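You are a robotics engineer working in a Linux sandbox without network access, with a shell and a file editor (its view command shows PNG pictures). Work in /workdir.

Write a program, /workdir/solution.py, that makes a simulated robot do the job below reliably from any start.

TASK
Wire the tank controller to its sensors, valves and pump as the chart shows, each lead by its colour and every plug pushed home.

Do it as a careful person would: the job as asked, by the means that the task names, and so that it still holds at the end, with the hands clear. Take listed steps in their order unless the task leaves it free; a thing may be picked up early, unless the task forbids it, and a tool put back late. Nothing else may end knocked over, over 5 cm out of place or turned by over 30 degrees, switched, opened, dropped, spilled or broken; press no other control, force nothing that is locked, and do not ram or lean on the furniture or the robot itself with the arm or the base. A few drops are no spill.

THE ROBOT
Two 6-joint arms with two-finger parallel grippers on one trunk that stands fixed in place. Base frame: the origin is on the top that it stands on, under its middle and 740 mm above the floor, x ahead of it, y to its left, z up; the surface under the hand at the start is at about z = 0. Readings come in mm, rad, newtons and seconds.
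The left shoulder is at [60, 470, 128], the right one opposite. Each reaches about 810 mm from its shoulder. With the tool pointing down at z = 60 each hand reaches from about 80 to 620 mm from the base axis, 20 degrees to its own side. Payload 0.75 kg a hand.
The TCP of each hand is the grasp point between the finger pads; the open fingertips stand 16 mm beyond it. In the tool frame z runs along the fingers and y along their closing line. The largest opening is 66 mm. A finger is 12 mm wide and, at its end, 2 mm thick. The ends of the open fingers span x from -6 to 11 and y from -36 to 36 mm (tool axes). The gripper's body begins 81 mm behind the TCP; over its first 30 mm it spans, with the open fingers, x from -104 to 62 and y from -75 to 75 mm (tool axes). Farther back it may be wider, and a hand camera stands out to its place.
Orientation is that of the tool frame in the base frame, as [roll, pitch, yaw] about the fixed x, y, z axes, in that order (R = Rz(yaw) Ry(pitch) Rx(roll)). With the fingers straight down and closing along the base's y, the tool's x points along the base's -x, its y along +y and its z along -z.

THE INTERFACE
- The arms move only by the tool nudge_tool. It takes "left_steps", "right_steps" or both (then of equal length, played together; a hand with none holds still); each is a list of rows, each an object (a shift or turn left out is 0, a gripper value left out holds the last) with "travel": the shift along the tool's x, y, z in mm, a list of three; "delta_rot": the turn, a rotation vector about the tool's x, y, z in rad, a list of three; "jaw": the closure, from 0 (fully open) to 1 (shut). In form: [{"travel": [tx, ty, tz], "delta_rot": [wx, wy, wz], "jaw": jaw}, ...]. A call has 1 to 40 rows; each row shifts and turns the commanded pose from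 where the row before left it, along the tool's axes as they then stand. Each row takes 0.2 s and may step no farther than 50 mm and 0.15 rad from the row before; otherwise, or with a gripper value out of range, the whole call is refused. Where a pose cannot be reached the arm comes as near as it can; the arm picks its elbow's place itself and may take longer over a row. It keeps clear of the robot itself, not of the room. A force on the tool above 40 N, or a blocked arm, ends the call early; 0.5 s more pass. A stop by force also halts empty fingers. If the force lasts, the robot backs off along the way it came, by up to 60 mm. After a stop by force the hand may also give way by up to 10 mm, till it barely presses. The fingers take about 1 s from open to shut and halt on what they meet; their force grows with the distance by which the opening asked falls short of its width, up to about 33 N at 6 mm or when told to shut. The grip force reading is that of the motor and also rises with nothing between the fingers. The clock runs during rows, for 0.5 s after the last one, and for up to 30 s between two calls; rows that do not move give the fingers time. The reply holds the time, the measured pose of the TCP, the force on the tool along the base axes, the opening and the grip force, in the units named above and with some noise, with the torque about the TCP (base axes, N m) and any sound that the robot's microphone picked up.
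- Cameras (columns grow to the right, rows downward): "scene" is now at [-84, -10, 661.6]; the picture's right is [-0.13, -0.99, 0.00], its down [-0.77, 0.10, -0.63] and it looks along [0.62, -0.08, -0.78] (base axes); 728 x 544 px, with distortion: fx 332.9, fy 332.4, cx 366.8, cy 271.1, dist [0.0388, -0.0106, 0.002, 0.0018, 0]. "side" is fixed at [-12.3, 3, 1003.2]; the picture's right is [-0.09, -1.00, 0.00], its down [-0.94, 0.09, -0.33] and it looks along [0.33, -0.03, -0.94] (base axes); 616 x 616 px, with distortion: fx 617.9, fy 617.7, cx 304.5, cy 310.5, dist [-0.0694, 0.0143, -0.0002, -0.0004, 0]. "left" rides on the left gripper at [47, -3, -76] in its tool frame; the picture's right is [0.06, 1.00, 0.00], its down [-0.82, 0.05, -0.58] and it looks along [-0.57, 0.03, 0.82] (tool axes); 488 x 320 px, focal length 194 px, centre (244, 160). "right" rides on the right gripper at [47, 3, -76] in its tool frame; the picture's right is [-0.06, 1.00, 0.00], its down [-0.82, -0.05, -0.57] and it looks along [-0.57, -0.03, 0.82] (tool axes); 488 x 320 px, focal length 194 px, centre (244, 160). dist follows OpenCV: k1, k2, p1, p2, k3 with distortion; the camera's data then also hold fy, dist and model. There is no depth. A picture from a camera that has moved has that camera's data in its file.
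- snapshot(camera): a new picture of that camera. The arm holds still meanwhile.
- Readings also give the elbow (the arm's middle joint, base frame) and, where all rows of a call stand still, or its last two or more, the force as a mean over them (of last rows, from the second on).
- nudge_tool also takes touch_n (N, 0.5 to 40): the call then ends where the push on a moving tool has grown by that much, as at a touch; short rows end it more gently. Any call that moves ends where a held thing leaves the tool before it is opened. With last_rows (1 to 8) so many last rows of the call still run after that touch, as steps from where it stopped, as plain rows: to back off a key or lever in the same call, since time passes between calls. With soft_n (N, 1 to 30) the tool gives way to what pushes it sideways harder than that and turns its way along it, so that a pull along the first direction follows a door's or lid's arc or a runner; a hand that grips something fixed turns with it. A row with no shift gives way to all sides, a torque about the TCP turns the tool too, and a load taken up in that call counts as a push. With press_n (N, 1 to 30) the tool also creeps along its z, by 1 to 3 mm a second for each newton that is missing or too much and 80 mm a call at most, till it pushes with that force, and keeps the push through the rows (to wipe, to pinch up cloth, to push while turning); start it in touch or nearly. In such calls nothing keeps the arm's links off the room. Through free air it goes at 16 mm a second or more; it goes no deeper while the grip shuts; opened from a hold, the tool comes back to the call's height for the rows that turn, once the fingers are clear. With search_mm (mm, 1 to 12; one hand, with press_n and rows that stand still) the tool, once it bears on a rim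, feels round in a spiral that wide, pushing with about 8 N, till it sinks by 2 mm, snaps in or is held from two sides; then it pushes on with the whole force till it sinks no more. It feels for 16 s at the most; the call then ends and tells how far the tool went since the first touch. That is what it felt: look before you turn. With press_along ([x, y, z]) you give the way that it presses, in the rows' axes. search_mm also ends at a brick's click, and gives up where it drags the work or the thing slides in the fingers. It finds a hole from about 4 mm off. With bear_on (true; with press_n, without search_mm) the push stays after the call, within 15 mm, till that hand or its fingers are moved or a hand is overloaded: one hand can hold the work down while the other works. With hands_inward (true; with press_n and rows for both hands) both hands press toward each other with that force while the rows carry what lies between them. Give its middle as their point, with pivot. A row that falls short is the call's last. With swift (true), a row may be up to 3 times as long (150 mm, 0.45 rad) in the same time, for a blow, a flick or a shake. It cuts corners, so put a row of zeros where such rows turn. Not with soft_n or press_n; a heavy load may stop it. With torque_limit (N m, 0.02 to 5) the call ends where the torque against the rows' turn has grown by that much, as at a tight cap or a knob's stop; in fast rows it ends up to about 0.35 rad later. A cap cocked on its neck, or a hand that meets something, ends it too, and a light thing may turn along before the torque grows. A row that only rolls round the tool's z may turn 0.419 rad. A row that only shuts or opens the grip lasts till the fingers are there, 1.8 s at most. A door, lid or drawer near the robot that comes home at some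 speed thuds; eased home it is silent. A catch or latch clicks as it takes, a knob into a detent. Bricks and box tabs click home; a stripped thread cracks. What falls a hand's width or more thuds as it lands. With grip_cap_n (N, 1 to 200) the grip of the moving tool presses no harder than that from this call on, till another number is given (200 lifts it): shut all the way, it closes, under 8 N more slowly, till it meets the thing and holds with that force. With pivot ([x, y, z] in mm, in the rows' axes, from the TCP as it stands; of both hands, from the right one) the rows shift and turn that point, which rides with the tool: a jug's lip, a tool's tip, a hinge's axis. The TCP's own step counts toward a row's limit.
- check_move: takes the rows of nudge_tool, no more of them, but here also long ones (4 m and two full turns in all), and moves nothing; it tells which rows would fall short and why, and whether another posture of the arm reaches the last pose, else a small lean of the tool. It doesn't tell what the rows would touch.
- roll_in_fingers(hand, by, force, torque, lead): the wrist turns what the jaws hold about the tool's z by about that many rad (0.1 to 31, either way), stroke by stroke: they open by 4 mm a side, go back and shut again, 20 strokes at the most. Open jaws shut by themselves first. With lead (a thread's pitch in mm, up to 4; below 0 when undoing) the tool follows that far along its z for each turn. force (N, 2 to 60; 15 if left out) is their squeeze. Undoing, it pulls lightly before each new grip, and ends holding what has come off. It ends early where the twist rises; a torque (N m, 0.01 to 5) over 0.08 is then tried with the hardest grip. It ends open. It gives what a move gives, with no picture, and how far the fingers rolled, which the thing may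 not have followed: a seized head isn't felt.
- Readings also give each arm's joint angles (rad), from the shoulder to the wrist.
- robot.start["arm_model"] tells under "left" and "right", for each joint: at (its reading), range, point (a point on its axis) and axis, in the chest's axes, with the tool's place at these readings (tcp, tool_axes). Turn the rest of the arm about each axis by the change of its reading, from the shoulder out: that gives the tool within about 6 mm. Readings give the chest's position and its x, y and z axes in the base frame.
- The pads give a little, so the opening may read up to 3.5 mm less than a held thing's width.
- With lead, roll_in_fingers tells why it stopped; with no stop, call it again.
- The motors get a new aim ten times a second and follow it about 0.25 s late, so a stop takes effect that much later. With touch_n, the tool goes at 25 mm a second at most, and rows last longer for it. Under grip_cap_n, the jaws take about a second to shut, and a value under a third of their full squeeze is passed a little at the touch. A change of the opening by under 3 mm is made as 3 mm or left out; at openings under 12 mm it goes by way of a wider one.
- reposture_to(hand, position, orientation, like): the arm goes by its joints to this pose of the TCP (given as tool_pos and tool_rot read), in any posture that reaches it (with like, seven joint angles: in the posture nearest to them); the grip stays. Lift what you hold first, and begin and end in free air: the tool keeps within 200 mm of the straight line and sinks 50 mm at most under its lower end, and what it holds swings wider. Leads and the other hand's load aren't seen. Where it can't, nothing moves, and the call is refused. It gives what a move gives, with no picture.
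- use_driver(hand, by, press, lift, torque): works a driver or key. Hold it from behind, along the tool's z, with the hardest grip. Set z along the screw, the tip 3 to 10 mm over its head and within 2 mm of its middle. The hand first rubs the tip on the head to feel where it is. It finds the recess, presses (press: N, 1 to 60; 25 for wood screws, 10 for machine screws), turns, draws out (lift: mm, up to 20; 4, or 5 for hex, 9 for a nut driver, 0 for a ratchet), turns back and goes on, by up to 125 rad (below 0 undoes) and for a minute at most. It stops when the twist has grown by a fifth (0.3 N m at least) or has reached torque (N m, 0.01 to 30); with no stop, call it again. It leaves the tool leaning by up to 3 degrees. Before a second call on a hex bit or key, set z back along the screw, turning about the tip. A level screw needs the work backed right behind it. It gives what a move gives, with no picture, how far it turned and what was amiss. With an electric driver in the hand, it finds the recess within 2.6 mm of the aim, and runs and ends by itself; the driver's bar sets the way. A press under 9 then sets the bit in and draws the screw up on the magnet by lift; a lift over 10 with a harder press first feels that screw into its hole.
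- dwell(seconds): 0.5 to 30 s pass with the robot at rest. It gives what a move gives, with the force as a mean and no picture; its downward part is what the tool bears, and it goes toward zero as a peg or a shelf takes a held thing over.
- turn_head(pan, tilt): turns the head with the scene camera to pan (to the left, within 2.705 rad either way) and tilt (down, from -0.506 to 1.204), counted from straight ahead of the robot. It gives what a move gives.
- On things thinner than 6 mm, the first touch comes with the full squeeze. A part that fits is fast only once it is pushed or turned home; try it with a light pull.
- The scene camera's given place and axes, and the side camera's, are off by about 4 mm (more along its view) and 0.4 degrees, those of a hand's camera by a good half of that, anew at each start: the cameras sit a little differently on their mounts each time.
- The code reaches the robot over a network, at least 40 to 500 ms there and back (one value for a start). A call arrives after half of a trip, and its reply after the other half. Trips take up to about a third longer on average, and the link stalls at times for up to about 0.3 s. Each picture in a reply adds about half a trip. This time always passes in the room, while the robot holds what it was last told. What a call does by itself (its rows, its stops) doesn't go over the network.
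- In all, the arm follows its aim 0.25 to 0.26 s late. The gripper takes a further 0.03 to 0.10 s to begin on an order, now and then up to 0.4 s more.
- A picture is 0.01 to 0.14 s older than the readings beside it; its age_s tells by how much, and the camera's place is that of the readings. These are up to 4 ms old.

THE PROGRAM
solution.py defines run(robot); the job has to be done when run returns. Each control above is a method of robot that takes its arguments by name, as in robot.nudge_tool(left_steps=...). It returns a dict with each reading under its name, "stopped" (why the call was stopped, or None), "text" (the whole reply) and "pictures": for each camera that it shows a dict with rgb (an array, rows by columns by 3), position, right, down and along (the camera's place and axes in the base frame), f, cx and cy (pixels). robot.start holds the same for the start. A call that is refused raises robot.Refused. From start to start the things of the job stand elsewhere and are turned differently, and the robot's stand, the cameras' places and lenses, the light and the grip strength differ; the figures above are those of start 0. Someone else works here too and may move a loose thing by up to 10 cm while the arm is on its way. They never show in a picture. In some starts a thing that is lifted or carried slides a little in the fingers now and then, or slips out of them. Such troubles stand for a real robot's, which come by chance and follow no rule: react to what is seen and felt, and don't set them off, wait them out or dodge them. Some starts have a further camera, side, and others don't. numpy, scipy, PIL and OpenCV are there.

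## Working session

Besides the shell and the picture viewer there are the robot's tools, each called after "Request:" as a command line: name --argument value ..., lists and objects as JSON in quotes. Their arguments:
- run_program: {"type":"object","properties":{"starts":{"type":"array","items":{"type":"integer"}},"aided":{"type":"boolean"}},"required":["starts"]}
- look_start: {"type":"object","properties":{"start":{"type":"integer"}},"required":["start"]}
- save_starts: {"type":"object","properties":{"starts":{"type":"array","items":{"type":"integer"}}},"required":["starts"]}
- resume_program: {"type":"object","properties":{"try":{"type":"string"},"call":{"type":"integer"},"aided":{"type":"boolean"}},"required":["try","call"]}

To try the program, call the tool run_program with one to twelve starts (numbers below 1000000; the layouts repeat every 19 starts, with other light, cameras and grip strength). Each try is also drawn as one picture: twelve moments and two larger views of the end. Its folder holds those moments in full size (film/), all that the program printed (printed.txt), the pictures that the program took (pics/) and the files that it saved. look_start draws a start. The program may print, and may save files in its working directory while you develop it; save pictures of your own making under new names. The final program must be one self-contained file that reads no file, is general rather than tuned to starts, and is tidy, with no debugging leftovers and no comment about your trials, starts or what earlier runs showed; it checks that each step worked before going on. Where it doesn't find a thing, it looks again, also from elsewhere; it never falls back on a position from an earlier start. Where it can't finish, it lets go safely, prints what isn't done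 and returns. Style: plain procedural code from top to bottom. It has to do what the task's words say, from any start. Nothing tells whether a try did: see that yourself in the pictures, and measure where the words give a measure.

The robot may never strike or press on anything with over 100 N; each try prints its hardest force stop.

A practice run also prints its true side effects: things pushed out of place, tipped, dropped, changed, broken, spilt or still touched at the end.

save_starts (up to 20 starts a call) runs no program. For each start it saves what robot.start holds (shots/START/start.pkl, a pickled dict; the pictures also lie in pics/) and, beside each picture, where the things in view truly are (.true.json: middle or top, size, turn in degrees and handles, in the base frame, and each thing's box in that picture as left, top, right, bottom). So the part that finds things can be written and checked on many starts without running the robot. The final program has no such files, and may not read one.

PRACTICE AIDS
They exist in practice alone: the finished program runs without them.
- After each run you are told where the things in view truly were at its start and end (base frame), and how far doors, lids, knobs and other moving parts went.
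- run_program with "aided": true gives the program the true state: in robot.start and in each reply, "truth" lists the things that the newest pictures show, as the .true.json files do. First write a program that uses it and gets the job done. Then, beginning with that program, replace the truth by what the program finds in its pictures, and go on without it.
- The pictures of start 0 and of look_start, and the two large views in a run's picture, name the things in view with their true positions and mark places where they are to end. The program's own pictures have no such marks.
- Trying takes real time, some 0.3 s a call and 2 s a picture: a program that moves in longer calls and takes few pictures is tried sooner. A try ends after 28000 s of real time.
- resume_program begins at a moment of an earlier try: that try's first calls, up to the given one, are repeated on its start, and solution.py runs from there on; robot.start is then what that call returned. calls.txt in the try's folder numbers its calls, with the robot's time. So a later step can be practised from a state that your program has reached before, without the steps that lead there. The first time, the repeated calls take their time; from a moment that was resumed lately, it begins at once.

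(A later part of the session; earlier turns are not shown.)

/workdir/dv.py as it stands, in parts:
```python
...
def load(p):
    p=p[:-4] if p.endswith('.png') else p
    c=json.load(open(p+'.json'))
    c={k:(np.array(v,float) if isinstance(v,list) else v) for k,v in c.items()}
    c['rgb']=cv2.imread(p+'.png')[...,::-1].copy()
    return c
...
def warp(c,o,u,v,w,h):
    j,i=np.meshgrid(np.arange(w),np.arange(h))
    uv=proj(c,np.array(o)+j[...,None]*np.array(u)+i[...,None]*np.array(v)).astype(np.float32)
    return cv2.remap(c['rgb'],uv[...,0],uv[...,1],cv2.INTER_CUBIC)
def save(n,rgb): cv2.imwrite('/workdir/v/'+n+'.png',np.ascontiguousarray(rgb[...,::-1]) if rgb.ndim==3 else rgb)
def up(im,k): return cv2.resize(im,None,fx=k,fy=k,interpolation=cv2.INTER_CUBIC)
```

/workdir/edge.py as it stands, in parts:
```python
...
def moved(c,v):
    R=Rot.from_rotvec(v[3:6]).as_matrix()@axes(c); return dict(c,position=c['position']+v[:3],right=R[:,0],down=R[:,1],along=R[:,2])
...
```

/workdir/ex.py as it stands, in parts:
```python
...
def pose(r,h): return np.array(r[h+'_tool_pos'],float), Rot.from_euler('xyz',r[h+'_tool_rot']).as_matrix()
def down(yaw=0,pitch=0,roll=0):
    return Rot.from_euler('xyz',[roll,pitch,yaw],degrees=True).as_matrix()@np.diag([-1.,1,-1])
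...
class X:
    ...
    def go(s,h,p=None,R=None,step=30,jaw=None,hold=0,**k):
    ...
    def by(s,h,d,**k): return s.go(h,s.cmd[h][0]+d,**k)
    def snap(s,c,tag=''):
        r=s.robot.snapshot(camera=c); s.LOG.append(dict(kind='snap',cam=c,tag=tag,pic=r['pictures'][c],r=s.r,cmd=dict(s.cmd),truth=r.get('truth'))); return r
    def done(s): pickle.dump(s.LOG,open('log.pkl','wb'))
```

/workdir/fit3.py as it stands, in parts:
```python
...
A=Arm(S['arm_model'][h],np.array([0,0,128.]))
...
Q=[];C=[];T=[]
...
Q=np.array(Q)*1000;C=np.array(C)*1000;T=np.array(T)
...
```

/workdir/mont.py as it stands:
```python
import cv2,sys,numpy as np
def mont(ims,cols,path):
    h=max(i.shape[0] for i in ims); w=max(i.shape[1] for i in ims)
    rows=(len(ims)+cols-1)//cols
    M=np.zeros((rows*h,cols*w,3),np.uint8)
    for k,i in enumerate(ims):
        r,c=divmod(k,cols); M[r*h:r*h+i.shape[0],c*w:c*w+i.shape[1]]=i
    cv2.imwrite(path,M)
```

View /workdir/v/a.png

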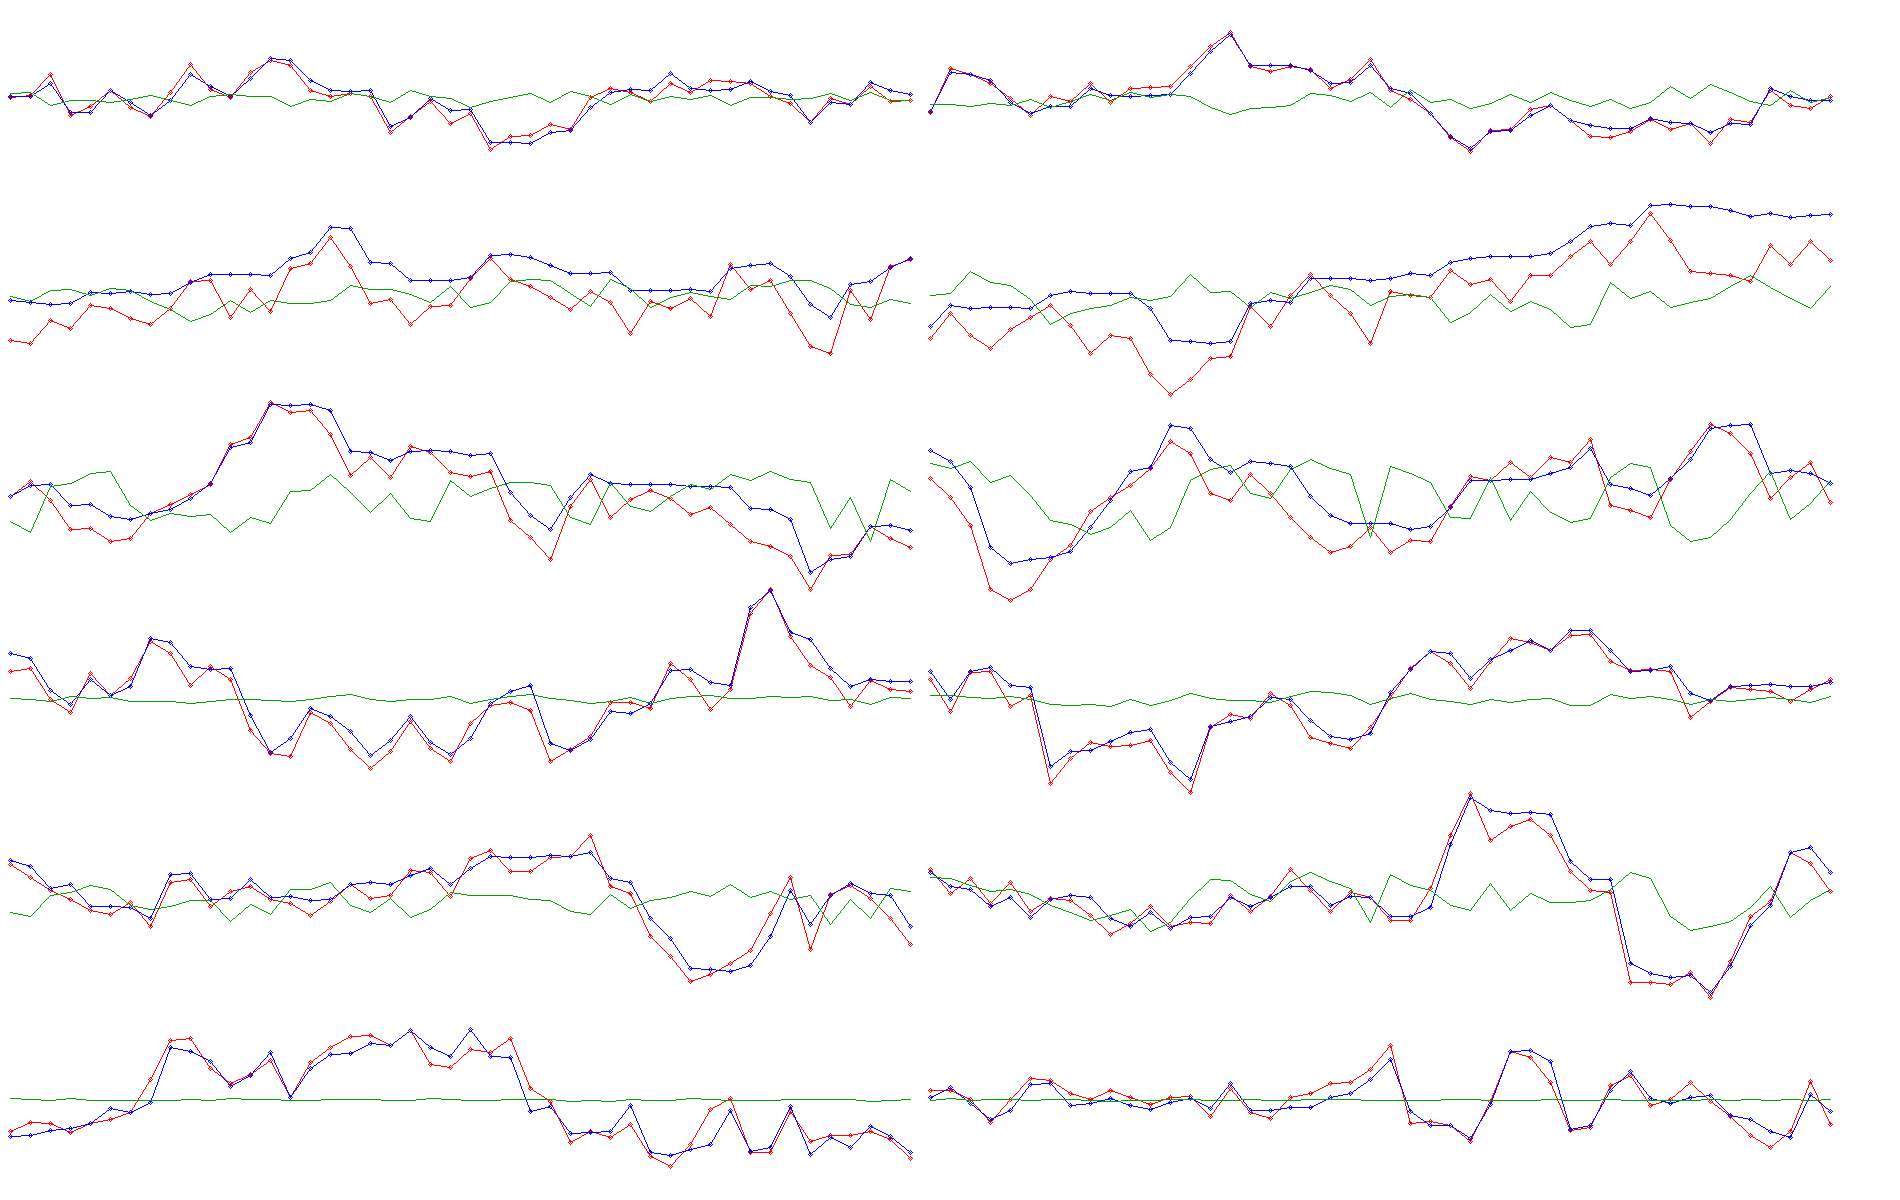

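```bash
cd /workdir; cat >> fit3.py <<'E'
im=np.full((1200,1800,3),255,np.uint8)
ks=[k for k in range(1,92) if k!=46]
for j in range(6):
    u=np.array([C[k,j]-Q[k-1,j] for k in ks]); dq=np.array([Q[k,j]-Q[k-1,j] for k in ks]); hold=np.array([(k-1-(46 if k>46 else 0))%3==0 for k in ks]); post=np.array(ks)>46
    ox,oy=300+600*(j%3),300+600*(j//3)
    cv2.line(im,(ox-280,oy),(ox+280,oy),(0,0,0)); cv2.line(im,(ox,oy-280),(ox,oy+280),(0,0,0)); cv2.line(im,(ox-280,oy+280),(ox+280,oy-280),(200,200,200))
    for a,b,hh,pp in zip(u,dq,hold,post): cv2.circle(im,(int(ox+a*6),int(oy-b*6)),3,(0,0,255) if pp else (255,0,0),-1 if hh else 1)
    def f(v):
        e=u-v[0]-v[3]*post; return e-np.clip(e,-v[1],v[1])*v[2]-dq
    s=least_squares(f,[-3,5,.9,0]); print(j,s.x,s.fun.std())
cv2.imwrite('v/a.png',im)
E
python3 fit3.py | tail -6
```

```text
0 [-0.46  3.38  0.71  0.46] 1.9338210978463548
1 [-12.14  15.06   0.83  -5.08] 2.271922379833964
2 [-6.94 11.46  0.77 -0.63] 3.034489816119704
3 [-3.09 11.24  0.37  0.02] 2.965415959611644
4 [-2.03 15.89  0.4   0.19] 3.150412541843248
5 [ 1.31 10.54  0.33 -0.92] 4.308645842662036
```

View /workdir/v/a.png

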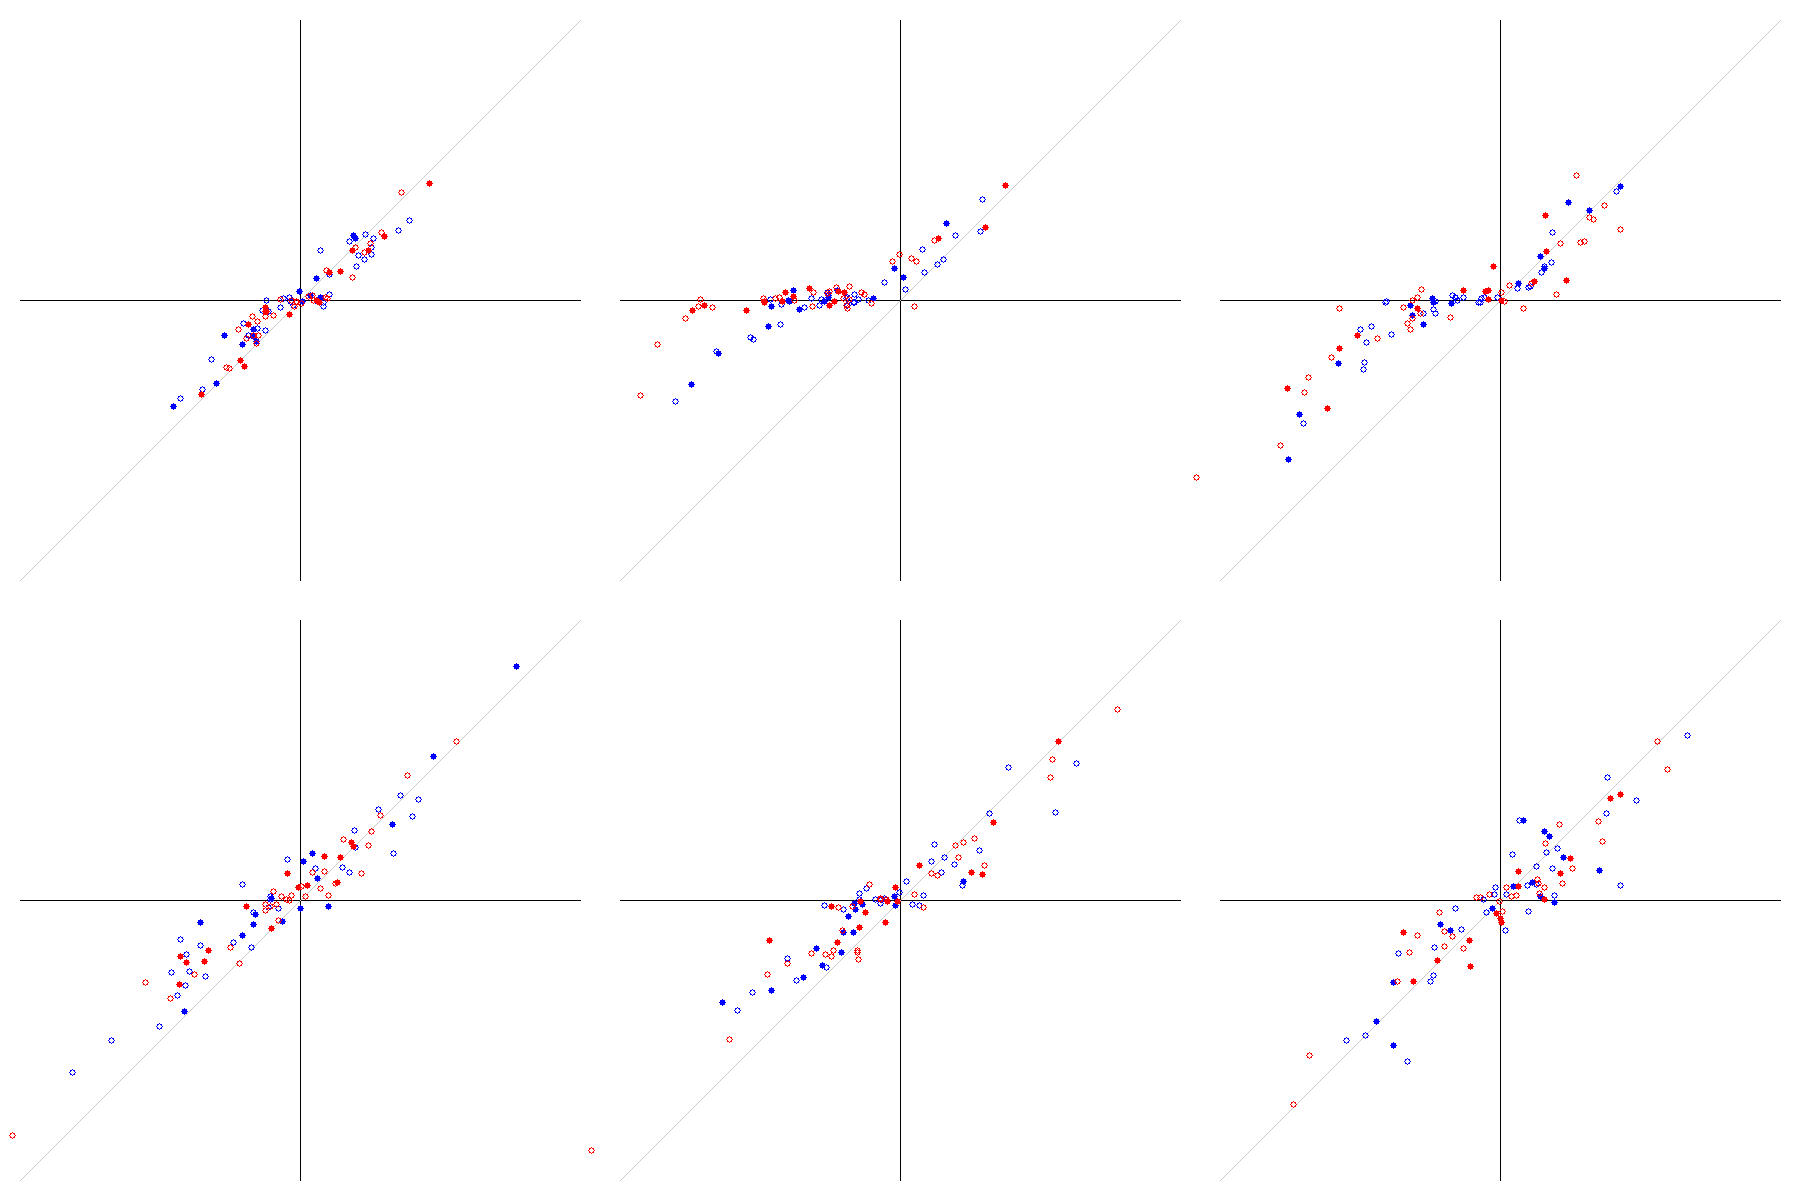

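```bash
cd /workdir; cat >> fit3.py <<'E'
Js=np.array([A.fk(Q[k]/1000)[2] for k in ks]); U=np.array([C[k]-Q[k-1] for k in ks]); DQ=np.array([Q[k]-Q[k-1] for k in ks])
def res(v):
    v=v.reshape(5,6); e=U-v[0]-v[3]*post[:,None]; d=abs(v[1]+v[4]*post[:,None]); return np.einsum('kij,kj->ki',Js,(e-np.clip(e,-d,d)*v[2]-DQ))/1000
s=least_squares(lambda v:(res(v)*[1,1,1,200,200,200]).ravel(),np.r_[0,-12,-7,-3,-2,1,3,13,9,4,5,4,[.9]*6,[0]*12]); print(s.x.reshape(5,6)); r=res(s.x); print(r[:,:3].std(0),r[:,3:].std(0)*1000)
print(np.linalg.svd(np.corrcoef(r.T))[1]); print(np.corrcoef(r[1:,0],r[:-1,0])[0,1],np.corrcoef(r[1:,2],r[:-1,2])[0,1],np.corrcoef(r[1:,5],r[:-1,5])[0,1])
E
python3 fit3.py | tail -8; head -30 runs/004_start0/printed.txt | cut -c1-200
```

```text
[[  0.06 -10.85  -6.57  -3.88  -2.05   1.99]
 [  5.64  10.16  11.23  10.35  14.03   7.92]
 [  0.52   0.89   0.68   0.29   0.36   0.32]
 [ -0.15  -8.12   0.01   1.44  -0.3   -2.03]
 [ -0.44   6.14   1.7    2.02   1.41   4.26]]
[0.62 0.73 0.82] [2.   2.55 2.58]
[2.24 1.24 0.87 0.75 0.55 0.36]
0.19204705078199655 0.10614618057859099 0.0286569823890971
go right [ 250. -400.  243.] at [ 251.2 -400.4  243.4] err [ 1.2 -0.4  0.4] [ 0.61 -0.52 -0.15] t 2.5 F [2.9, 0.5, 1.9] w 66.0 0.1 
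time_s: 5.2
left_tool_pos: [328.1, 279.9, 83.1]
left_tool_rot: [3.13, 0.328, 3.14]
left_force: [3.6, -3.9, -0.1]
left_ft_torque: [0.09, 0.11, 0.09]
left_grip_width: 66.0
left_gripper_force: 0.1
left_joint angles: [0.756, -0.108, 0.0, 2.243, -0.325, 0.799, 0.96]
left_elbow: [80.1, 450.9, 433.1]
right_tool_pos: [250.5, -400.6, 243.2]
right_tool_rot: [3.131, 0.007, 3.139]
right_force: [2.5, 1.3, 0.9]
right_ft_torque: [0.01, -0.16, 0.0]
right_grip_width: 66.0
right_gripper_force: 0.0
right_joint angles: [0.342, -0.522, 0.0, 2.009, 0.007, 1.646, 0.346]
right_elbow: [-32.1, -502.9, 418.1]
chest position: [-0.1, -0.0, 128.0]
chest axes: [[1.0, 0.0, 0.0], [0.0, 1.0, 0.0], [0.0, 0.0, 1.0]]
head pan, tilt: [-0.133, 0.894]
go left [330. 280.  90.] at [328.  280.1  83. ] err [-2.   0.1 -7. ] [0.63 1.21 0.13] t 6.8 F [2.4, -3.3, -0.7] w 66.0 0.1 
go left [328.5 280.3  88.4] at [327.3 281.1  82. ] err [-1.2  0.8 -6.4] [ 0.91  1.12 -0.06] t 8.5 F [3.2, -3.9, 0.1] w 66.0 0.0 
go left [330.9 275.8  88.4] at [328.9 278.8  83.2] err [-2.   3.  -5.2] [0.58 0.83 0.2 ] t 9.7 F [0.1, 1.1, -1.3] w 66.0 0.0 
go left [339.8 277.6  94.8] at [334.9 281.3  86.3] err [-4.9  3.7 -8.5] [1.12 1.43 0.28] t 10.7 F [-1.0, 0.4, -1.0] w 66.0 0.1 
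go left [336.9 274.3  90. ] at [334.4 278.6  84.4] err [-2.5  4.3 -5.6] [0.88 0.72 0.11] t 12.3 F [-2.8, 2.2, 0.0] w 66.0 0.0 
go left [338.4 271.1  93.1] at [334.6 274.9  86.6] err [-3.8  3.8 -6.5] [0.84 0.96 0.37] t 13.6 F [-2.1, 2.1, -1.7] w 66.0 0.0 
go left [338.3 274.1  93.7] at [335.7 275.7  86.5] err [-2.6  1.6 -7.2] [ 0.9   0.74 -0.31] t 14.6 F [1.9, -1.5, -1.5] w 66.0 0.1 
go left [335.4 274.6  90.7] at [334.4 275.4  85.5] err [-1.   0.8 -5.2] [ 0.92  0.8  -0.53] t 16.3 F [2.1, -2.4, 0.3] w 66.0 0.0 
go left [330.  276.7  85.9] at [330.2 277.6  84. ] err [ 0.2  0.9 -1.9] [0.22 0.5  0.27] t 17.3 F [0.7, -0.2, 0.9] w 66.0 0.0 
```

```bash
cd /workdir; cat > ex2.py <<'E'
from ex import *; from kin import *
CAL={'left':([0.92,1.34,0.22,-2.56,1.52,-1.7],[1.61,0.65,-1.09]),'right':([0.41,0.83,0.93,-1.21,0.63,3.73],[-0.21,1.06,0.95])}
FLEX=np.array([0,-1.07,-9.46,0.71,10.23,0])*1e-5
LO=np.array([-3,-27,-15,-6,-7,-2])*1e-3; HI=np.array([3,-1,1,1,2,4])*1e-3
class Y(X):
    def __init__(s,robot):
        X.__init__(s,robot); S=pickle.load(open('/workdir/shots/0/start.pkl','rb'))
        s.A={h:Arm(S['arm_model'][h],np.array([0,0,128.])) for h in CAL}
    def q(s,h): return s.A[h].ik(*pose(s.r,h),np.array(s.r[h+'_joint angles'])[IDX])
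    def d(s,h,q):
        p,R,J=s.A[h].fk(q); Jz=J[2]+np.cross(J[3:].T,-R[:,2]*150)[:,2]
        return np.radians(CAL[h][0])-Jz*FLEX
    def true(s,h): q=s.q(h); return s.A[h].fk(q+s.d(h,q))[:2]
    def to(s,h,p,R,tol=1.,n=4,**k):
        p=np.array(p,float)
        for i in range(n):
            q=s.q(h); t=s.A[h].ik(p,R,q); t=t-s.d(h,t); dq=t-q
            w=np.clip(dq/.002,-1,1)
            c=t+(LO+HI)/2+w*(HI-LO)/2
            if i: c=c+corr
            else: corr=np.zeros(6)
            s.go(h,*s.A[h].fk(c)[:2],**k)
            a,B=s.true(h); print('    true err',(a-p).round(1),np.degrees(Rot.from_matrix(B@R.T).as_rotvec()).round(1))
            corr=corr+.5*np.clip(t-s.q(h),-.006,.006)
            if np.linalg.norm(a-p)<tol or s.r['stopped']: break
E
cat > solution.py <<'E'
import sys; sys.path.insert(0,'/workdir')
from ex2 import *
def run(robot):
    x=Y(robot); h='left'
    x.go('right',[250,-400,243],down())
    c=np.array([255,143,7.5]); d=np.array([-5.3,21,0]); d/=np.linalg.norm(d); yaw=np.degrees(np.arctan2(d[1],d[0]))
    R=down(yaw,-15); g=c-d*4-R[:,2]*10
    x.go(h,g+[0,0,100],R,jaw=.5)
    x.to(h,g+[0,0,60],R,2); x.snap(h)
    x.to(h,g+[0,0,25],R); x.snap(h)
    x.to(h,g,R,step=8); x.snap(h)
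    x.go(h,jaw=1,hold=3); r=x.snap(h); print([t for t in r['truth'] if t['name']=='yellow plug'], x.true(h))
    x.by(h,[0,0,60],step=15); r=x.snap(h); print([t for t in r['truth'] if t['name']=='yellow plug'], x.true(h))
    R=down(0,-15); s=np.array([417,-19.7+92,38.8]); g=s-R[:,2]*10-[28,0,0]
    x.go(h,g+[-50,0,25],R,step=20); r=x.snap(h)
    for so in (30,15,6):
        x.to(h,g-[so,0,0],R,.7); r=x.snap(h); print([t for t in r['truth'] if t['name']=='yellow plug'], x.true(h))
    x.snap('scene'); x.snap('side')
    x.done()
E
```

```text
(no output)
```

Request:
run_program --starts '[0]' --aided true

```text
start 0: the program ran to its end; ended at 46 s after 39 calls; force stops 0; side effects: tc yellow lead a is still touched; picture: runs/005_start0/film.png
truly, at the start (base frame, mm): blue lead middle [187.0, -55.0, 3.0]; blue plug middle [149.0, 188.0, 7.0], turned -178.0 degrees; blue plug middle [226.0, -299.0, 7.0], turned -177.0 degrees; yellow lead middle [309.0, -96.0, 4.0]; yellow plug middle [255.0, 143.0, 7.0], turned -173.0 degrees; yellow plug middle [375.0, -331.0, 7.0], turned -173.0 degrees; green lead middle [283.0, 17.0, 4.0]; green plug middle [278.0, 261.0, 7.0], turned -176.0 degrees; green plug middle [296.0, -226.0, 7.0], turned -174.0 degrees; red lead middle [335.0, -108.0, 3.0]; red plug middle [348.0, 136.0, 7.0], turned 170.0 degrees; red plug middle [333.0, -349.0, 7.0], turned -171.0 degrees; white lead middle [372.0, 38.0, 3.0]; white plug middle [377.0, 284.0, 7.0], turned 169.0 degrees; white plug middle [393.0, -206.0, 7.0], turned -176.0 degrees; wiring chart middle [634.0, -30.0, 187.0], turned -90.0 degrees
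truly, at the end (base frame, mm): blue lead middle [187.0, -55.0, 3.0]; blue plug middle [149.0, 188.0, 7.0], turned -178.0 degrees; blue plug middle [226.0, -299.0, 7.0], turned -177.0 degrees; yellow lead middle [319.0, -102.0, 10.0]; yellow plug middle [393.0, 71.0, 40.0], turned 70.0 degrees; yellow plug middle [373.0, -334.0, 8.0], turned -162.0 degrees; green lead middle [292.0, 18.0, 4.0]; green plug middle [279.0, 263.0, 8.0], turned -171.0 degrees; green plug middle [296.0, -226.0, 7.0], turned -173.0 degrees; red lead middle [334.0, -108.0, 3.0]; red plug middle [348.0, 136.0, 7.0], turned -180.0 degrees; red plug middle [332.0, -350.0, 8.0], turned -166.0 degrees; white lead middle [372.0, 38.0, 3.0]; white plug middle [377.0, 284.0, 7.0], turned 169.0 degrees; white plug middle [393.0, -206.0, 7.0], turned -176.0 degrees; wiring chart middle [634.0, -30.0, 187.0], turned -90.0 degrees
05,  9.99995714e-01, -2.92764353e-03],
       [-2.60198764e-01, -2.82234095e-03, -9.65550950e-01]]))
go left [374.   71.   54.8] at [374.8  71.1  56.7] err [0.8 0.1 1.9] [-0.01  0.06  0.27] t 36.0 F [-4.0, 5.6, 1.3] w 13.6 32.3 
    true err [ 4.3 -2.7  7. ] [-0.7 -0.4  0.4]
go left [369.8  71.8  50.4] at [371.6  69.4  53.9] err [ 1.8 -2.4  3.5] [-0.4  -0.11  0.41] t 37.0 F [1.5, -2.0, 1.9] w 13.6 33.2 
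    true err [ 1.1 -4.4  4.2] [-0.7 -0.7 -0. ]
go left [370.3  76.   50.1] at [371.3  71.5  51.9] err [ 1.  -4.5  1.8] [-0.62 -0.28 -0.01] t 38.1 F [2.3, -2.3, 0.7] w 13.6 32.8 
    true err [ 0.8 -2.2  2.1] [-0.5 -0.1 -0. ]
go left [369.7  76.6  50.1] at [370.6  74.1  50.6] err [ 0.9 -2.5  0.5] [-0.21  0.12  0.1 ] t 39.2 F [0.9, -3.6, 1.3] w 13.6 33.0 
    true err [0.1 0.4 0.9] [ 0.2 -0.   0.1]
[{'name': 'yellow plug', 'centre': [382.0, 75.0, 38.0], 'size': [15.0, 15.0, 48.0], 'yaw': 76.0, 'tilt': 91, 'foot_top_z': [30.0, 47.0]}, {'name': 'yellow plug', 'centre': [373.0, -334.0, 8.0], 'size': [15.0, 15.0, 48.0], 'yaw': -162.0, 'tilt': 90, 'foot_top_z': [-1.0, 16.0]}] (array([371.54681666,  72.67638808,  49.36843279]), array([[-9.65802510e-01, -1.53508553e-03,  2.59274285e-01],
       [-5.78085866e-04,  9.99992737e-01,  3.76727524e-03],
       [-2.59278185e-01,  3.48856108e-03, -9.65796383e-01]]))
go left [383.3  70.9  54.9] at [381.2  71.4  56.6] err [-2.1  0.5  1.7] [-0.08 -0.05  0.15] t 40.8 F [-3.3, 5.8, -0.5] w 13.6 33.1 
    true err [ 1.6 -2.4  6.9] [-0.8 -0.5  0.2]
go left [379.4  74.5  47.7] at [380.1  72.7  53.5] err [ 0.7 -1.8  5.8] [-0.75 -0.21  0.06] t 41.9 F [0.6, -1.0, 2.1] w 13.6 33.3 
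    true err [ 0.5 -1.   3.7] [-0.5 -0.2 -0.3]
go left [379.8  74.2  48. ] at [379.7  74.4  51.9] err [-0.1  0.2  3.9] [-0.46  0.07 -0.29] t 42.9 F [-2.1, 3.3, 1.0] w 13.6 32.9 
    true err [0.2 0.7 2.2] [ 0.  -0.  -0.2]
go left [381.3  70.2  49.2] at [381.4  72.2  51.8] err [0.1 2.  2.6] [0.11 0.26 0.03] t 44.0 F [-2.1, 5.1, -0.7] w 13.6 33.3 
    true err [ 1.8 -1.5  2.1] [-0.3 -0.2  0.2]
[{'name': 'yellow plug', 'centre': [393.0, 71.0, 40.0], 'size': [15.0, 15.0, 48.0], 'yaw': 70.0, 'tilt': 91, 'foot_top_z': [32.0, 49.0]}, {'name': 'yellow plug', 'centre': [373.0, -334.0, 8.0], 'size': [15.0, 15.0, 48.0], 'yaw': -162.0, 'tilt': 90, 'foot_top_z': [-1.0, 16.0]}] (array([382.22870595,  70.77989042,  50.52303861]), array([[-0.96503944, -0.00265082,  0.2620913 ],
       [-0.00382262,  0.99998485, -0.00396119],
       [-0.26207683, -0.00482458, -0.96503495]]))
```

```bash
cd /workdir; grep -v '^  *\[' runs/005_start0/printed.txt | cut -c1-330 | head -48; python3 -c "
from dv import *
L=pickle.load(open('runs/005_start0/log.pkl','rb'))
ims=[up(np.clip(l['pic']['rgb'][:,100:388,::-1]*1.5,0,255).astype(np.uint8),1.6) for i,l in enumerate(L) if l['kind']=='snap' and l['cam']=='left']
mont(ims[1:],4,'v/a.png')
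save('b',np.clip(up([l for l in L if l['kind']=='snap' and l['cam']=='left'][-1]['pic']['rgb'][80:260,170:320],6)*2.,0,255).astype(np.uint8))
"
```

```text
go right [ 250. -400.  243.] at [ 251.3 -400.2  243.2] err [ 1.3 -0.2  0.2] [ 0.72 -0.   -0.15] t 2.5 F [2.9, 0.6, 1.9] w 66.0 0.1 
go left [256.6 136.6 117.2] at [258.8 136.7 114.7] err [ 2.2  0.1 -2.5] [0.48 0.03 0.01] t 6.6 F [3.4, -5.7, 0.4] w 32.9 0.1 
go left [255.2 135.8  77.9] at [255.3 133.9  84.6] err [ 0.1 -1.9  6.7] [-0.73 -0.62 -0.62] t 7.8 F [0.4, -2.0, 2.2] w 32.9 0.1 
    true err [ 1.5 -2.4  6.6] [-1.1 -0.8 -0.2]
go left [253.4 138.1  76.9] at [254.4 136.3  81.9] err [ 1.  -1.8  5. ] [-0.76 -0.59 -0.28] t 8.9 F [-1.6, 1.3, 0.7] w 32.9 0.0 
    true err [0.6 0.  3.9] [-0.4 -0.2  0.1]
go left [253.9 134.7  76.2] at [254.5 136.4  79.9] err [0.6 1.7 3.7] [ 0.08 -0.06  0.18] t 9.9 F [-1.5, 2.8, 1.2] w 32.9 0.0 
    true err [0.7 0.2 1.9] [-0.  -0.1  0.1]
go left [254.6 134.8  43.5] at [256.6 133.1  50.2] err [ 2.  -1.7  6.7] [-0.67 -0.21 -0.26] t 11.7 F [0.9, -1.3, 2.3] w 32.9 0.1 
    true err [ 2.4 -2.9  6.6] [-1.  -0.5 -0.2]
go left [253.2 135.6  41.7] at [255.5 133.6  48.1] err [ 2.3 -2.   6.4] [-0.95 -0.45 -0.25] t 12.7 F [0.4, -0.3, 2.8] w 32.9 0.1 
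    true err [ 1.3 -2.4  4.5] [-1.  -0.5 -0.1]
go left [253.2 137.8  41.3] at [255.  135.1  46.6] err [ 1.8 -2.7  5.3] [-1.09 -0.66 -0.01] t 13.8 F [0.4, 0.6, 0.8] w 32.9 0.1 
    true err [ 0.8 -0.9  3. ] [-0.5 -0.4  0.2]
go left [253.5 136.   41.6] at [254.2 136.3  46.1] err [0.7 0.3 4.5] [-0.41 -0.65  0.25] t 14.8 F [-1.2, 3.1, -0.2] w 32.9 0.1 
    true err [0.  0.4 2.5] [-0.  -0.3  0.2]
go left [255.5 134.9  18.9] at [257.  132.5  25.8] err [ 1.5 -2.4  6.9] [-0.74 -0.35 -0.08] t 16.8 F [0.0, -1.1, 2.0] w 32.9 0.0 
    true err [ 2.5 -3.2  6.8] [-1.1 -0.5 -0.1]
go left [253.2 136.7  17.5] at [256.4 135.   22.6] err [ 3.2 -1.7  5.1] [-0.82 -0.35 -0.08] t 17.9 F [-0.2, 0.0, 0.4] w 32.9 0.1 
    true err [ 1.9 -0.7  3.6] [-0.4 -0.4 -0.1]
go left [252.1 135.5  16.4] at [254.4 134.7  21.4] err [ 2.3 -0.8  5. ] [-0.44 -0.52 -0.2 ] t 18.9 F [-1.4, 2.2, 0.5] w 32.9 0.0 
    true err [-0.1 -1.   2.4] [-0.2 -0.3 -0.1]
go left [255.  135.5  16.1] at [254.7 134.6  19.6] err [-0.3 -0.9  3.5] [-0.22 -0.46 -0.13] t 20.0 F [-0.8, 0.7, 1.0] w 32.9 0.1 
    true err [ 0.1 -1.   0.6] [-0.2 -0.2  0.1]
go left [255.  135.5  16.1] at [256.  134.6  19.2] err [ 1.  -0.9  3.1] [-0.38 -0.52  0.04] t 22.8 F [-0.6, 0.9, 3.2] w 13.6 32.7 
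[{'name': 'yellow plug', 'centre': [258.0, 145.0, 7.0], 'size': [15.0, 15.0, 48.0], 'yaw': -166.0, 'tilt': 90, 'foot_top_z': [0.0, 15.0]}, {'name': 'yellow plug', 'centre': [375.0, -331.0, 7.0], 'size': [15.0, 15.0, 48.0], 'yaw': -158.0, 'tilt': 90, 'foot_top_z': [0.0, 15.0]}] (array([258.02500277, 135.6025855 ,  17.30662974]), 
go left [255.  135.5  76.1] at [254.4 137.8  67. ] err [-0.6  2.3 -9.1] [0.97 0.16 0.2 ] t 24.9 F [0.4, -0.2, -3.2] w 13.6 33.1 
[{'name': 'yellow plug', 'centre': [257.0, 148.0, 56.0], 'size': [15.0, 15.0, 48.0], 'yaw': 174.0, 'tilt': 92, 'foot_top_z': [48.0, 64.0]}, {'name': 'yellow plug', 'centre': [371.0, -323.0, 7.0], 'size': [15.0, 15.0, 48.0], 'yaw': -164.0, 'tilt': 90, 'foot_top_z': [0.0, 15.0]}] (array([257.13036818, 138.30194536,  65.96744113]),
go left [336.4  72.3  73.5] at [334.9  74.   74.4] err [-1.5  1.7  0.9] [0.36 0.1  0.3 ] t 29.4 F [-3.2, 5.5, 1.0] w 13.6 32.8 
go left [356.9  73.6  50. ] at [357.6  72.4  55.6] err [ 0.7 -1.2  5.6] [-0.7  -0.42 -0.12] t 31.2 F [0.5, -1.6, 2.0] w 13.6 32.7 
    true err [ 2.2 -1.5  5.9] [-1.1 -0.5 -0. ]
go left [356.5  69.7  53.5] at [356.4  72.7  54.3] err [-0.1  3.   0.8] [-0.12  0.25  0.24] t 32.2 F [-2.8, 5.2, -0.9] w 13.6 33.5 
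    true err [ 1.  -1.1  4.7] [-0.4 -0.3  0.1]
go left [354.7  73.3  46.8] at [356.6  72.2  53.2] err [ 1.9 -1.1  6.4] [-0.73 -0.24  0.29] t 33.3 F [0.1, -1.1, 2.3] w 13.6 33.1 
    true err [ 1.2 -1.6  3.5] [-0.5 -0.3 -0. ]
go left [353.3  75.7  44.8] at [355.6  73.4  50.6] err [ 2.3 -2.3  5.8] [-1.08 -0.35  0.04] t 34.4 F [0.5, -1.2, 1.7] w 13.6 32.8 
    true err [ 0.2 -0.4  0.9] [-0.2 -0.1 -0. ]
[{'name': 'yellow plug', 'centre': [367.0, 74.0, 39.0], 'size': [15.0, 15.0, 48.0], 'yaw': 73.0, 'tilt': 91, 'foot_top_z': [30.0, 47.0]}, {'name': 'yellow plug', 'centre': [372.0, -334.0, 8.0], 'size': [15.0, 15.0, 48.0], 'yaw': -162.0, 'tilt': 90, 'foot_top_z': [-1.0, 17.0]}] (array([356.61838071,  71.91978625,  49.36224539]), 
go left [374.   71.   54.8] at [374.8  71.1  56.7] err [0.8 0.1 1.9] [-0.01  0.06  0.27] t 36.0 F [-4.0, 5.6, 1.3] w 13.6 32.3 
    true err [ 4.3 -2.7  7. ] [-0.7 -0.4  0.4]
go left [369.8  71.8  50.4] at [371.6  69.4  53.9] err [ 1.8 -2.4  3.5] [-0.4  -0.11  0.41] t 37.0 F [1.5, -2.0, 1.9] w 13.6 33.2 
    true err [ 1.1 -4.4  4.2] [-0.7 -0.7 -0. ]
go left [370.3  76.   50.1] at [371.3  71.5  51.9] err [ 1.  -4.5  1.8] [-0.62 -0.28 -0.01] t 38.1 F [2.3, -2.3, 0.7] w 13.6 32.8 
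    true err [ 0.8 -2.2  2.1] [-0.5 -0.1 -0. ]
go left [369.7  76.6  50.1] at [370.6  74.1  50.6] err [ 0.9 -2.5  0.5] [-0.21  0.12  0.1 ] t 39.2 F [0.9, -3.6, 1.3] w 13.6 33.0 
    true err [0.1 0.4 0.9] [ 0.2 -0.   0.1]
[{'name': 'yellow plug', 'centre': [382.0, 75.0, 38.0], 'size': [15.0, 15.0, 48.0], 'yaw': 76.0, 'tilt': 91, 'foot_top_z': [30.0, 47.0]}, {'name': 'yellow plug', 'centre': [373.0, -334.0, 8.0], 'size': [15.0, 15.0, 48.0], 'yaw': -162.0, 'tilt': 90, 'foot_top_z': [-1.0, 16.0]}] (array([371.54681666,  72.67638808,  49.36843279]), 
go left [383.3  70.9  54.9] at [381.2  71.4  56.6] err [-2.1  0.5  1.7] [-0.08 -0.05  0.15] t 40.8 F [-3.3, 5.8, -0.5] w 13.6 33.1 
```

View /workdir/v/a.png

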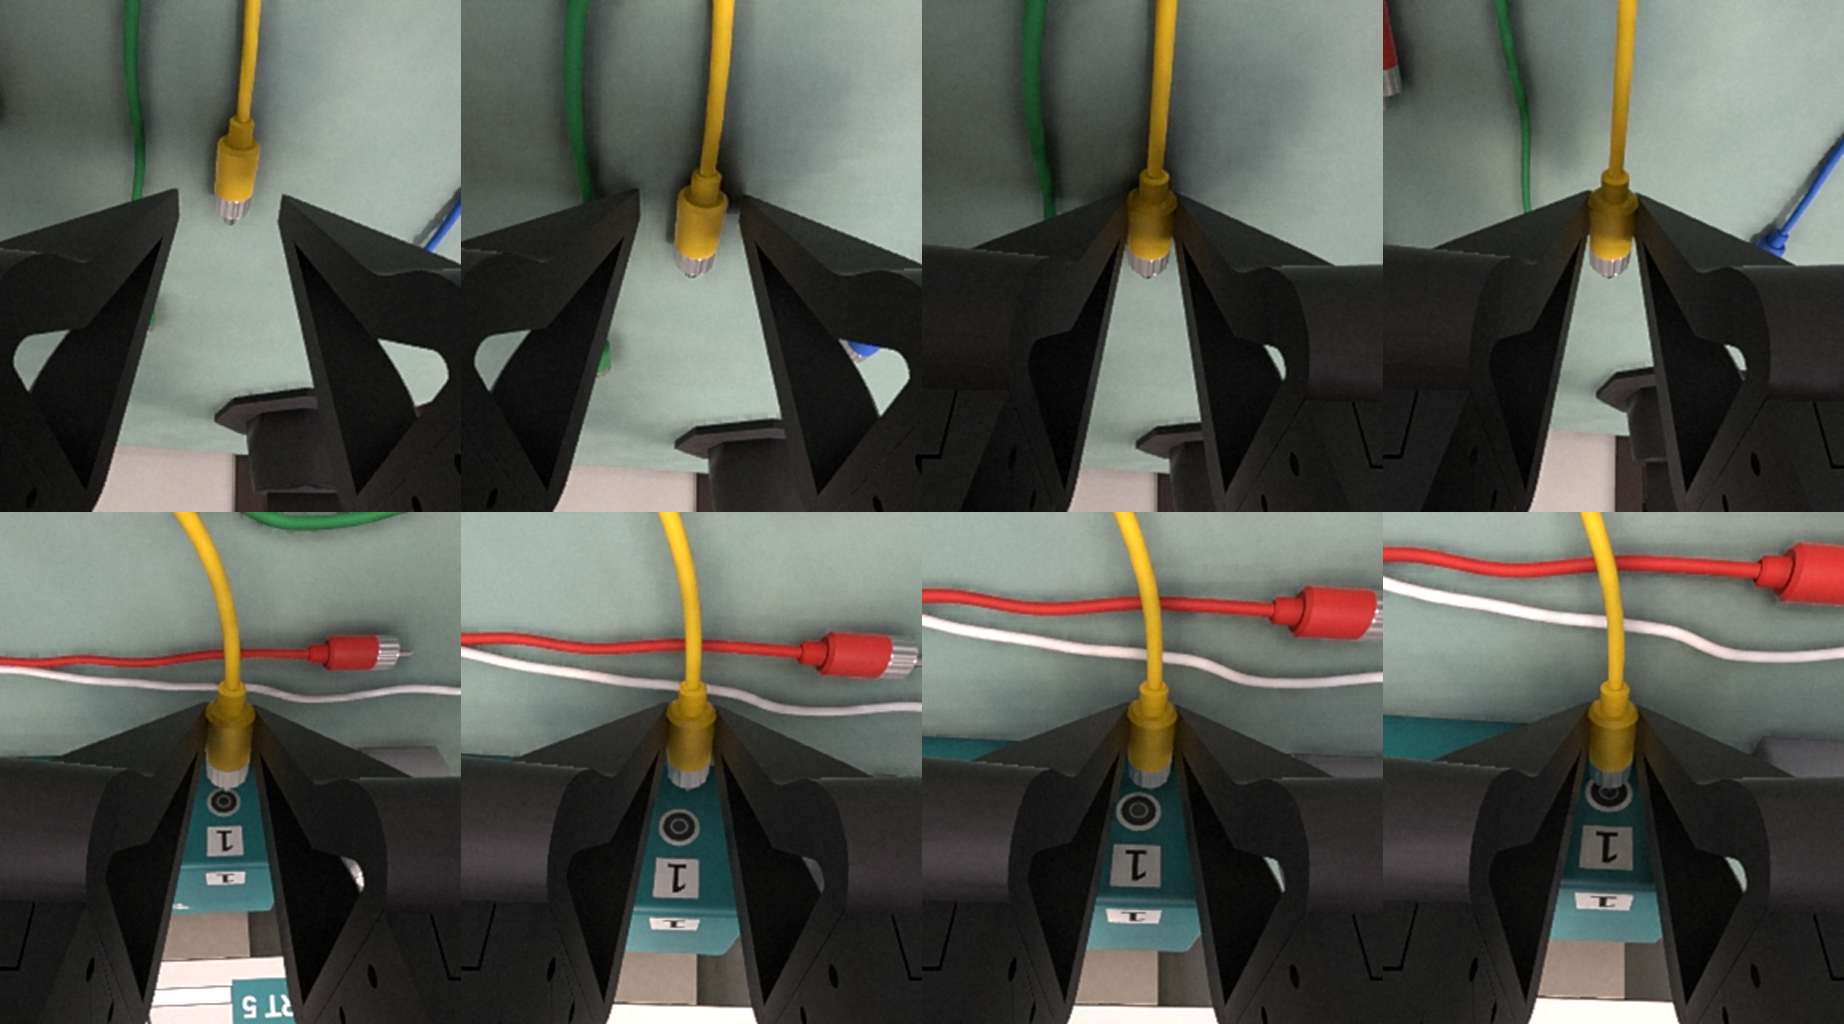

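View /workdir/v/b.png

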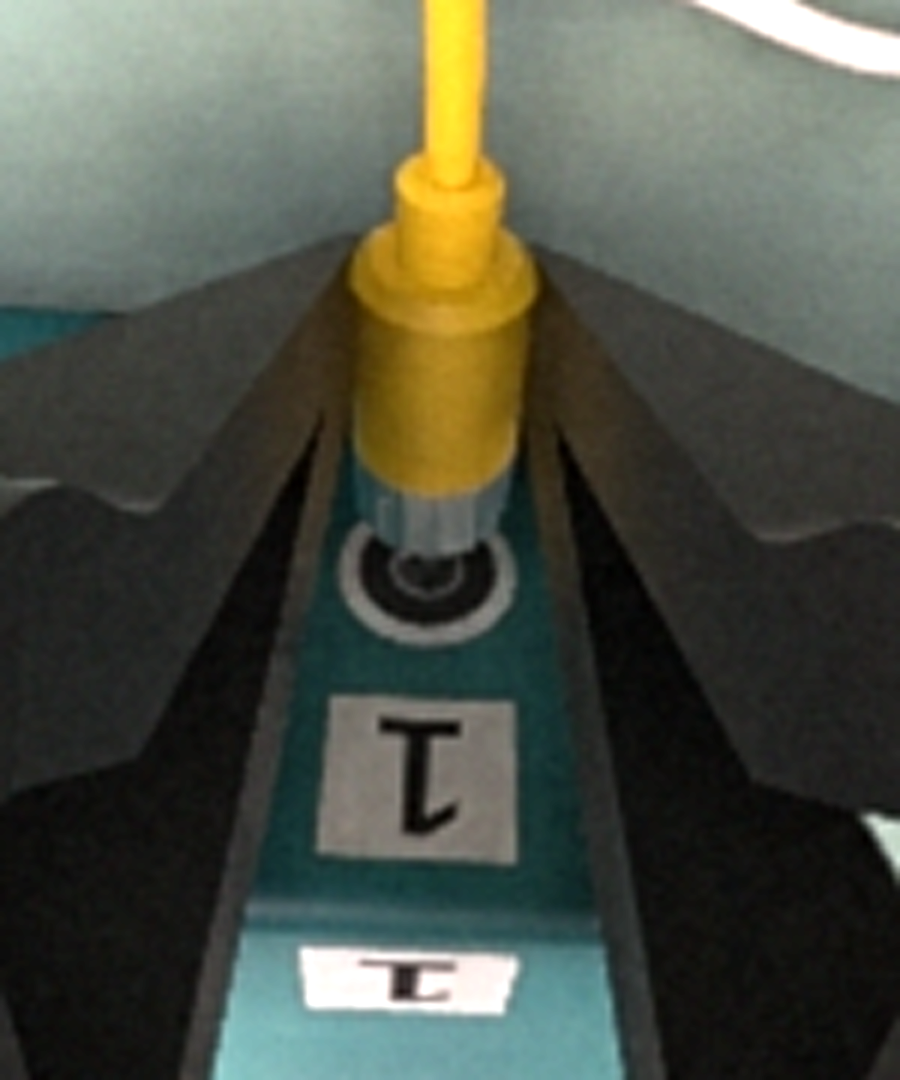

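```bash
cd /workdir; cat runs/005_start0/calls.txt | tail -12 | tr '\n' ';'; cat > pl.py <<'E'
from edge import *
O=pickle.load(open('fit1.pkl','rb')); L=pickle.load(open('runs/003_start0/log.pkl','rb'))
S=[l for l in L if l['kind']=='snap' and l['cam']=='left']
ims=[]
for k,(cx,cy) in((3,(348,136)),(8,(348,136)),(1,(255,143))):
    c=moved(S[k]['pic'],O[k]['v']); c['position']=(c['position']-[415,-15,0])*46/45+[417,-19.7,0]
    a=warp(c,[cx+20,cy-40,7.5],[0,.0625,0],[-.0625,0,0],1280,640)[120:520]; a=np.clip(a*1.4,0,255).astype(np.uint8)
    for i in range(0,80,2): cv2.line(a,(i*16,0),(i*16,20 if i%10 else 40),(255,255,0))
    ims.append(a)
save('a',np.vstack(ims))
E
python3 pl.py
cat > solution.py <<'E'
import sys; sys.path.insert(0,'/workdir')
from ex2 import *
def run(robot):
    x=Y(robot); h='left'
    L=pickle.load(open('/workdir/runs/005_start0/log.pkl','rb')); x.cmd=L[-1]['cmd']; x.r=L[-1]['r']
    def rep():
        r=x.snap(h); p,R=x.true(h); print('      ',[(t['centre'],t['tilt']) for t in r['truth'] if t['name']=='yellow plug'][0], p.round(1),np.degrees(Rot.from_matrix(R@down(0,-15).T).as_rotvec()).round(1))
    for k in range(12):
        x.by(h,[3,0,0],hold=2); rep()
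        if x.r['stopped']: break
    x.snap('scene')
    x.done()
E
```

```text
28 36.0 s nudge_tool;29 37.0 s nudge_tool;30 38.1 s nudge_tool;31 39.2 s nudge_tool;32 39.6 s snapshot;33 40.8 s nudge_tool;34 41.9 s nudge_tool;35 42.9 s nudge_tool;36 44.0 s nudge_tool;37 44.3 s snapshot;38 44.8 s snapshot;39 45.4 s snapshot;
```

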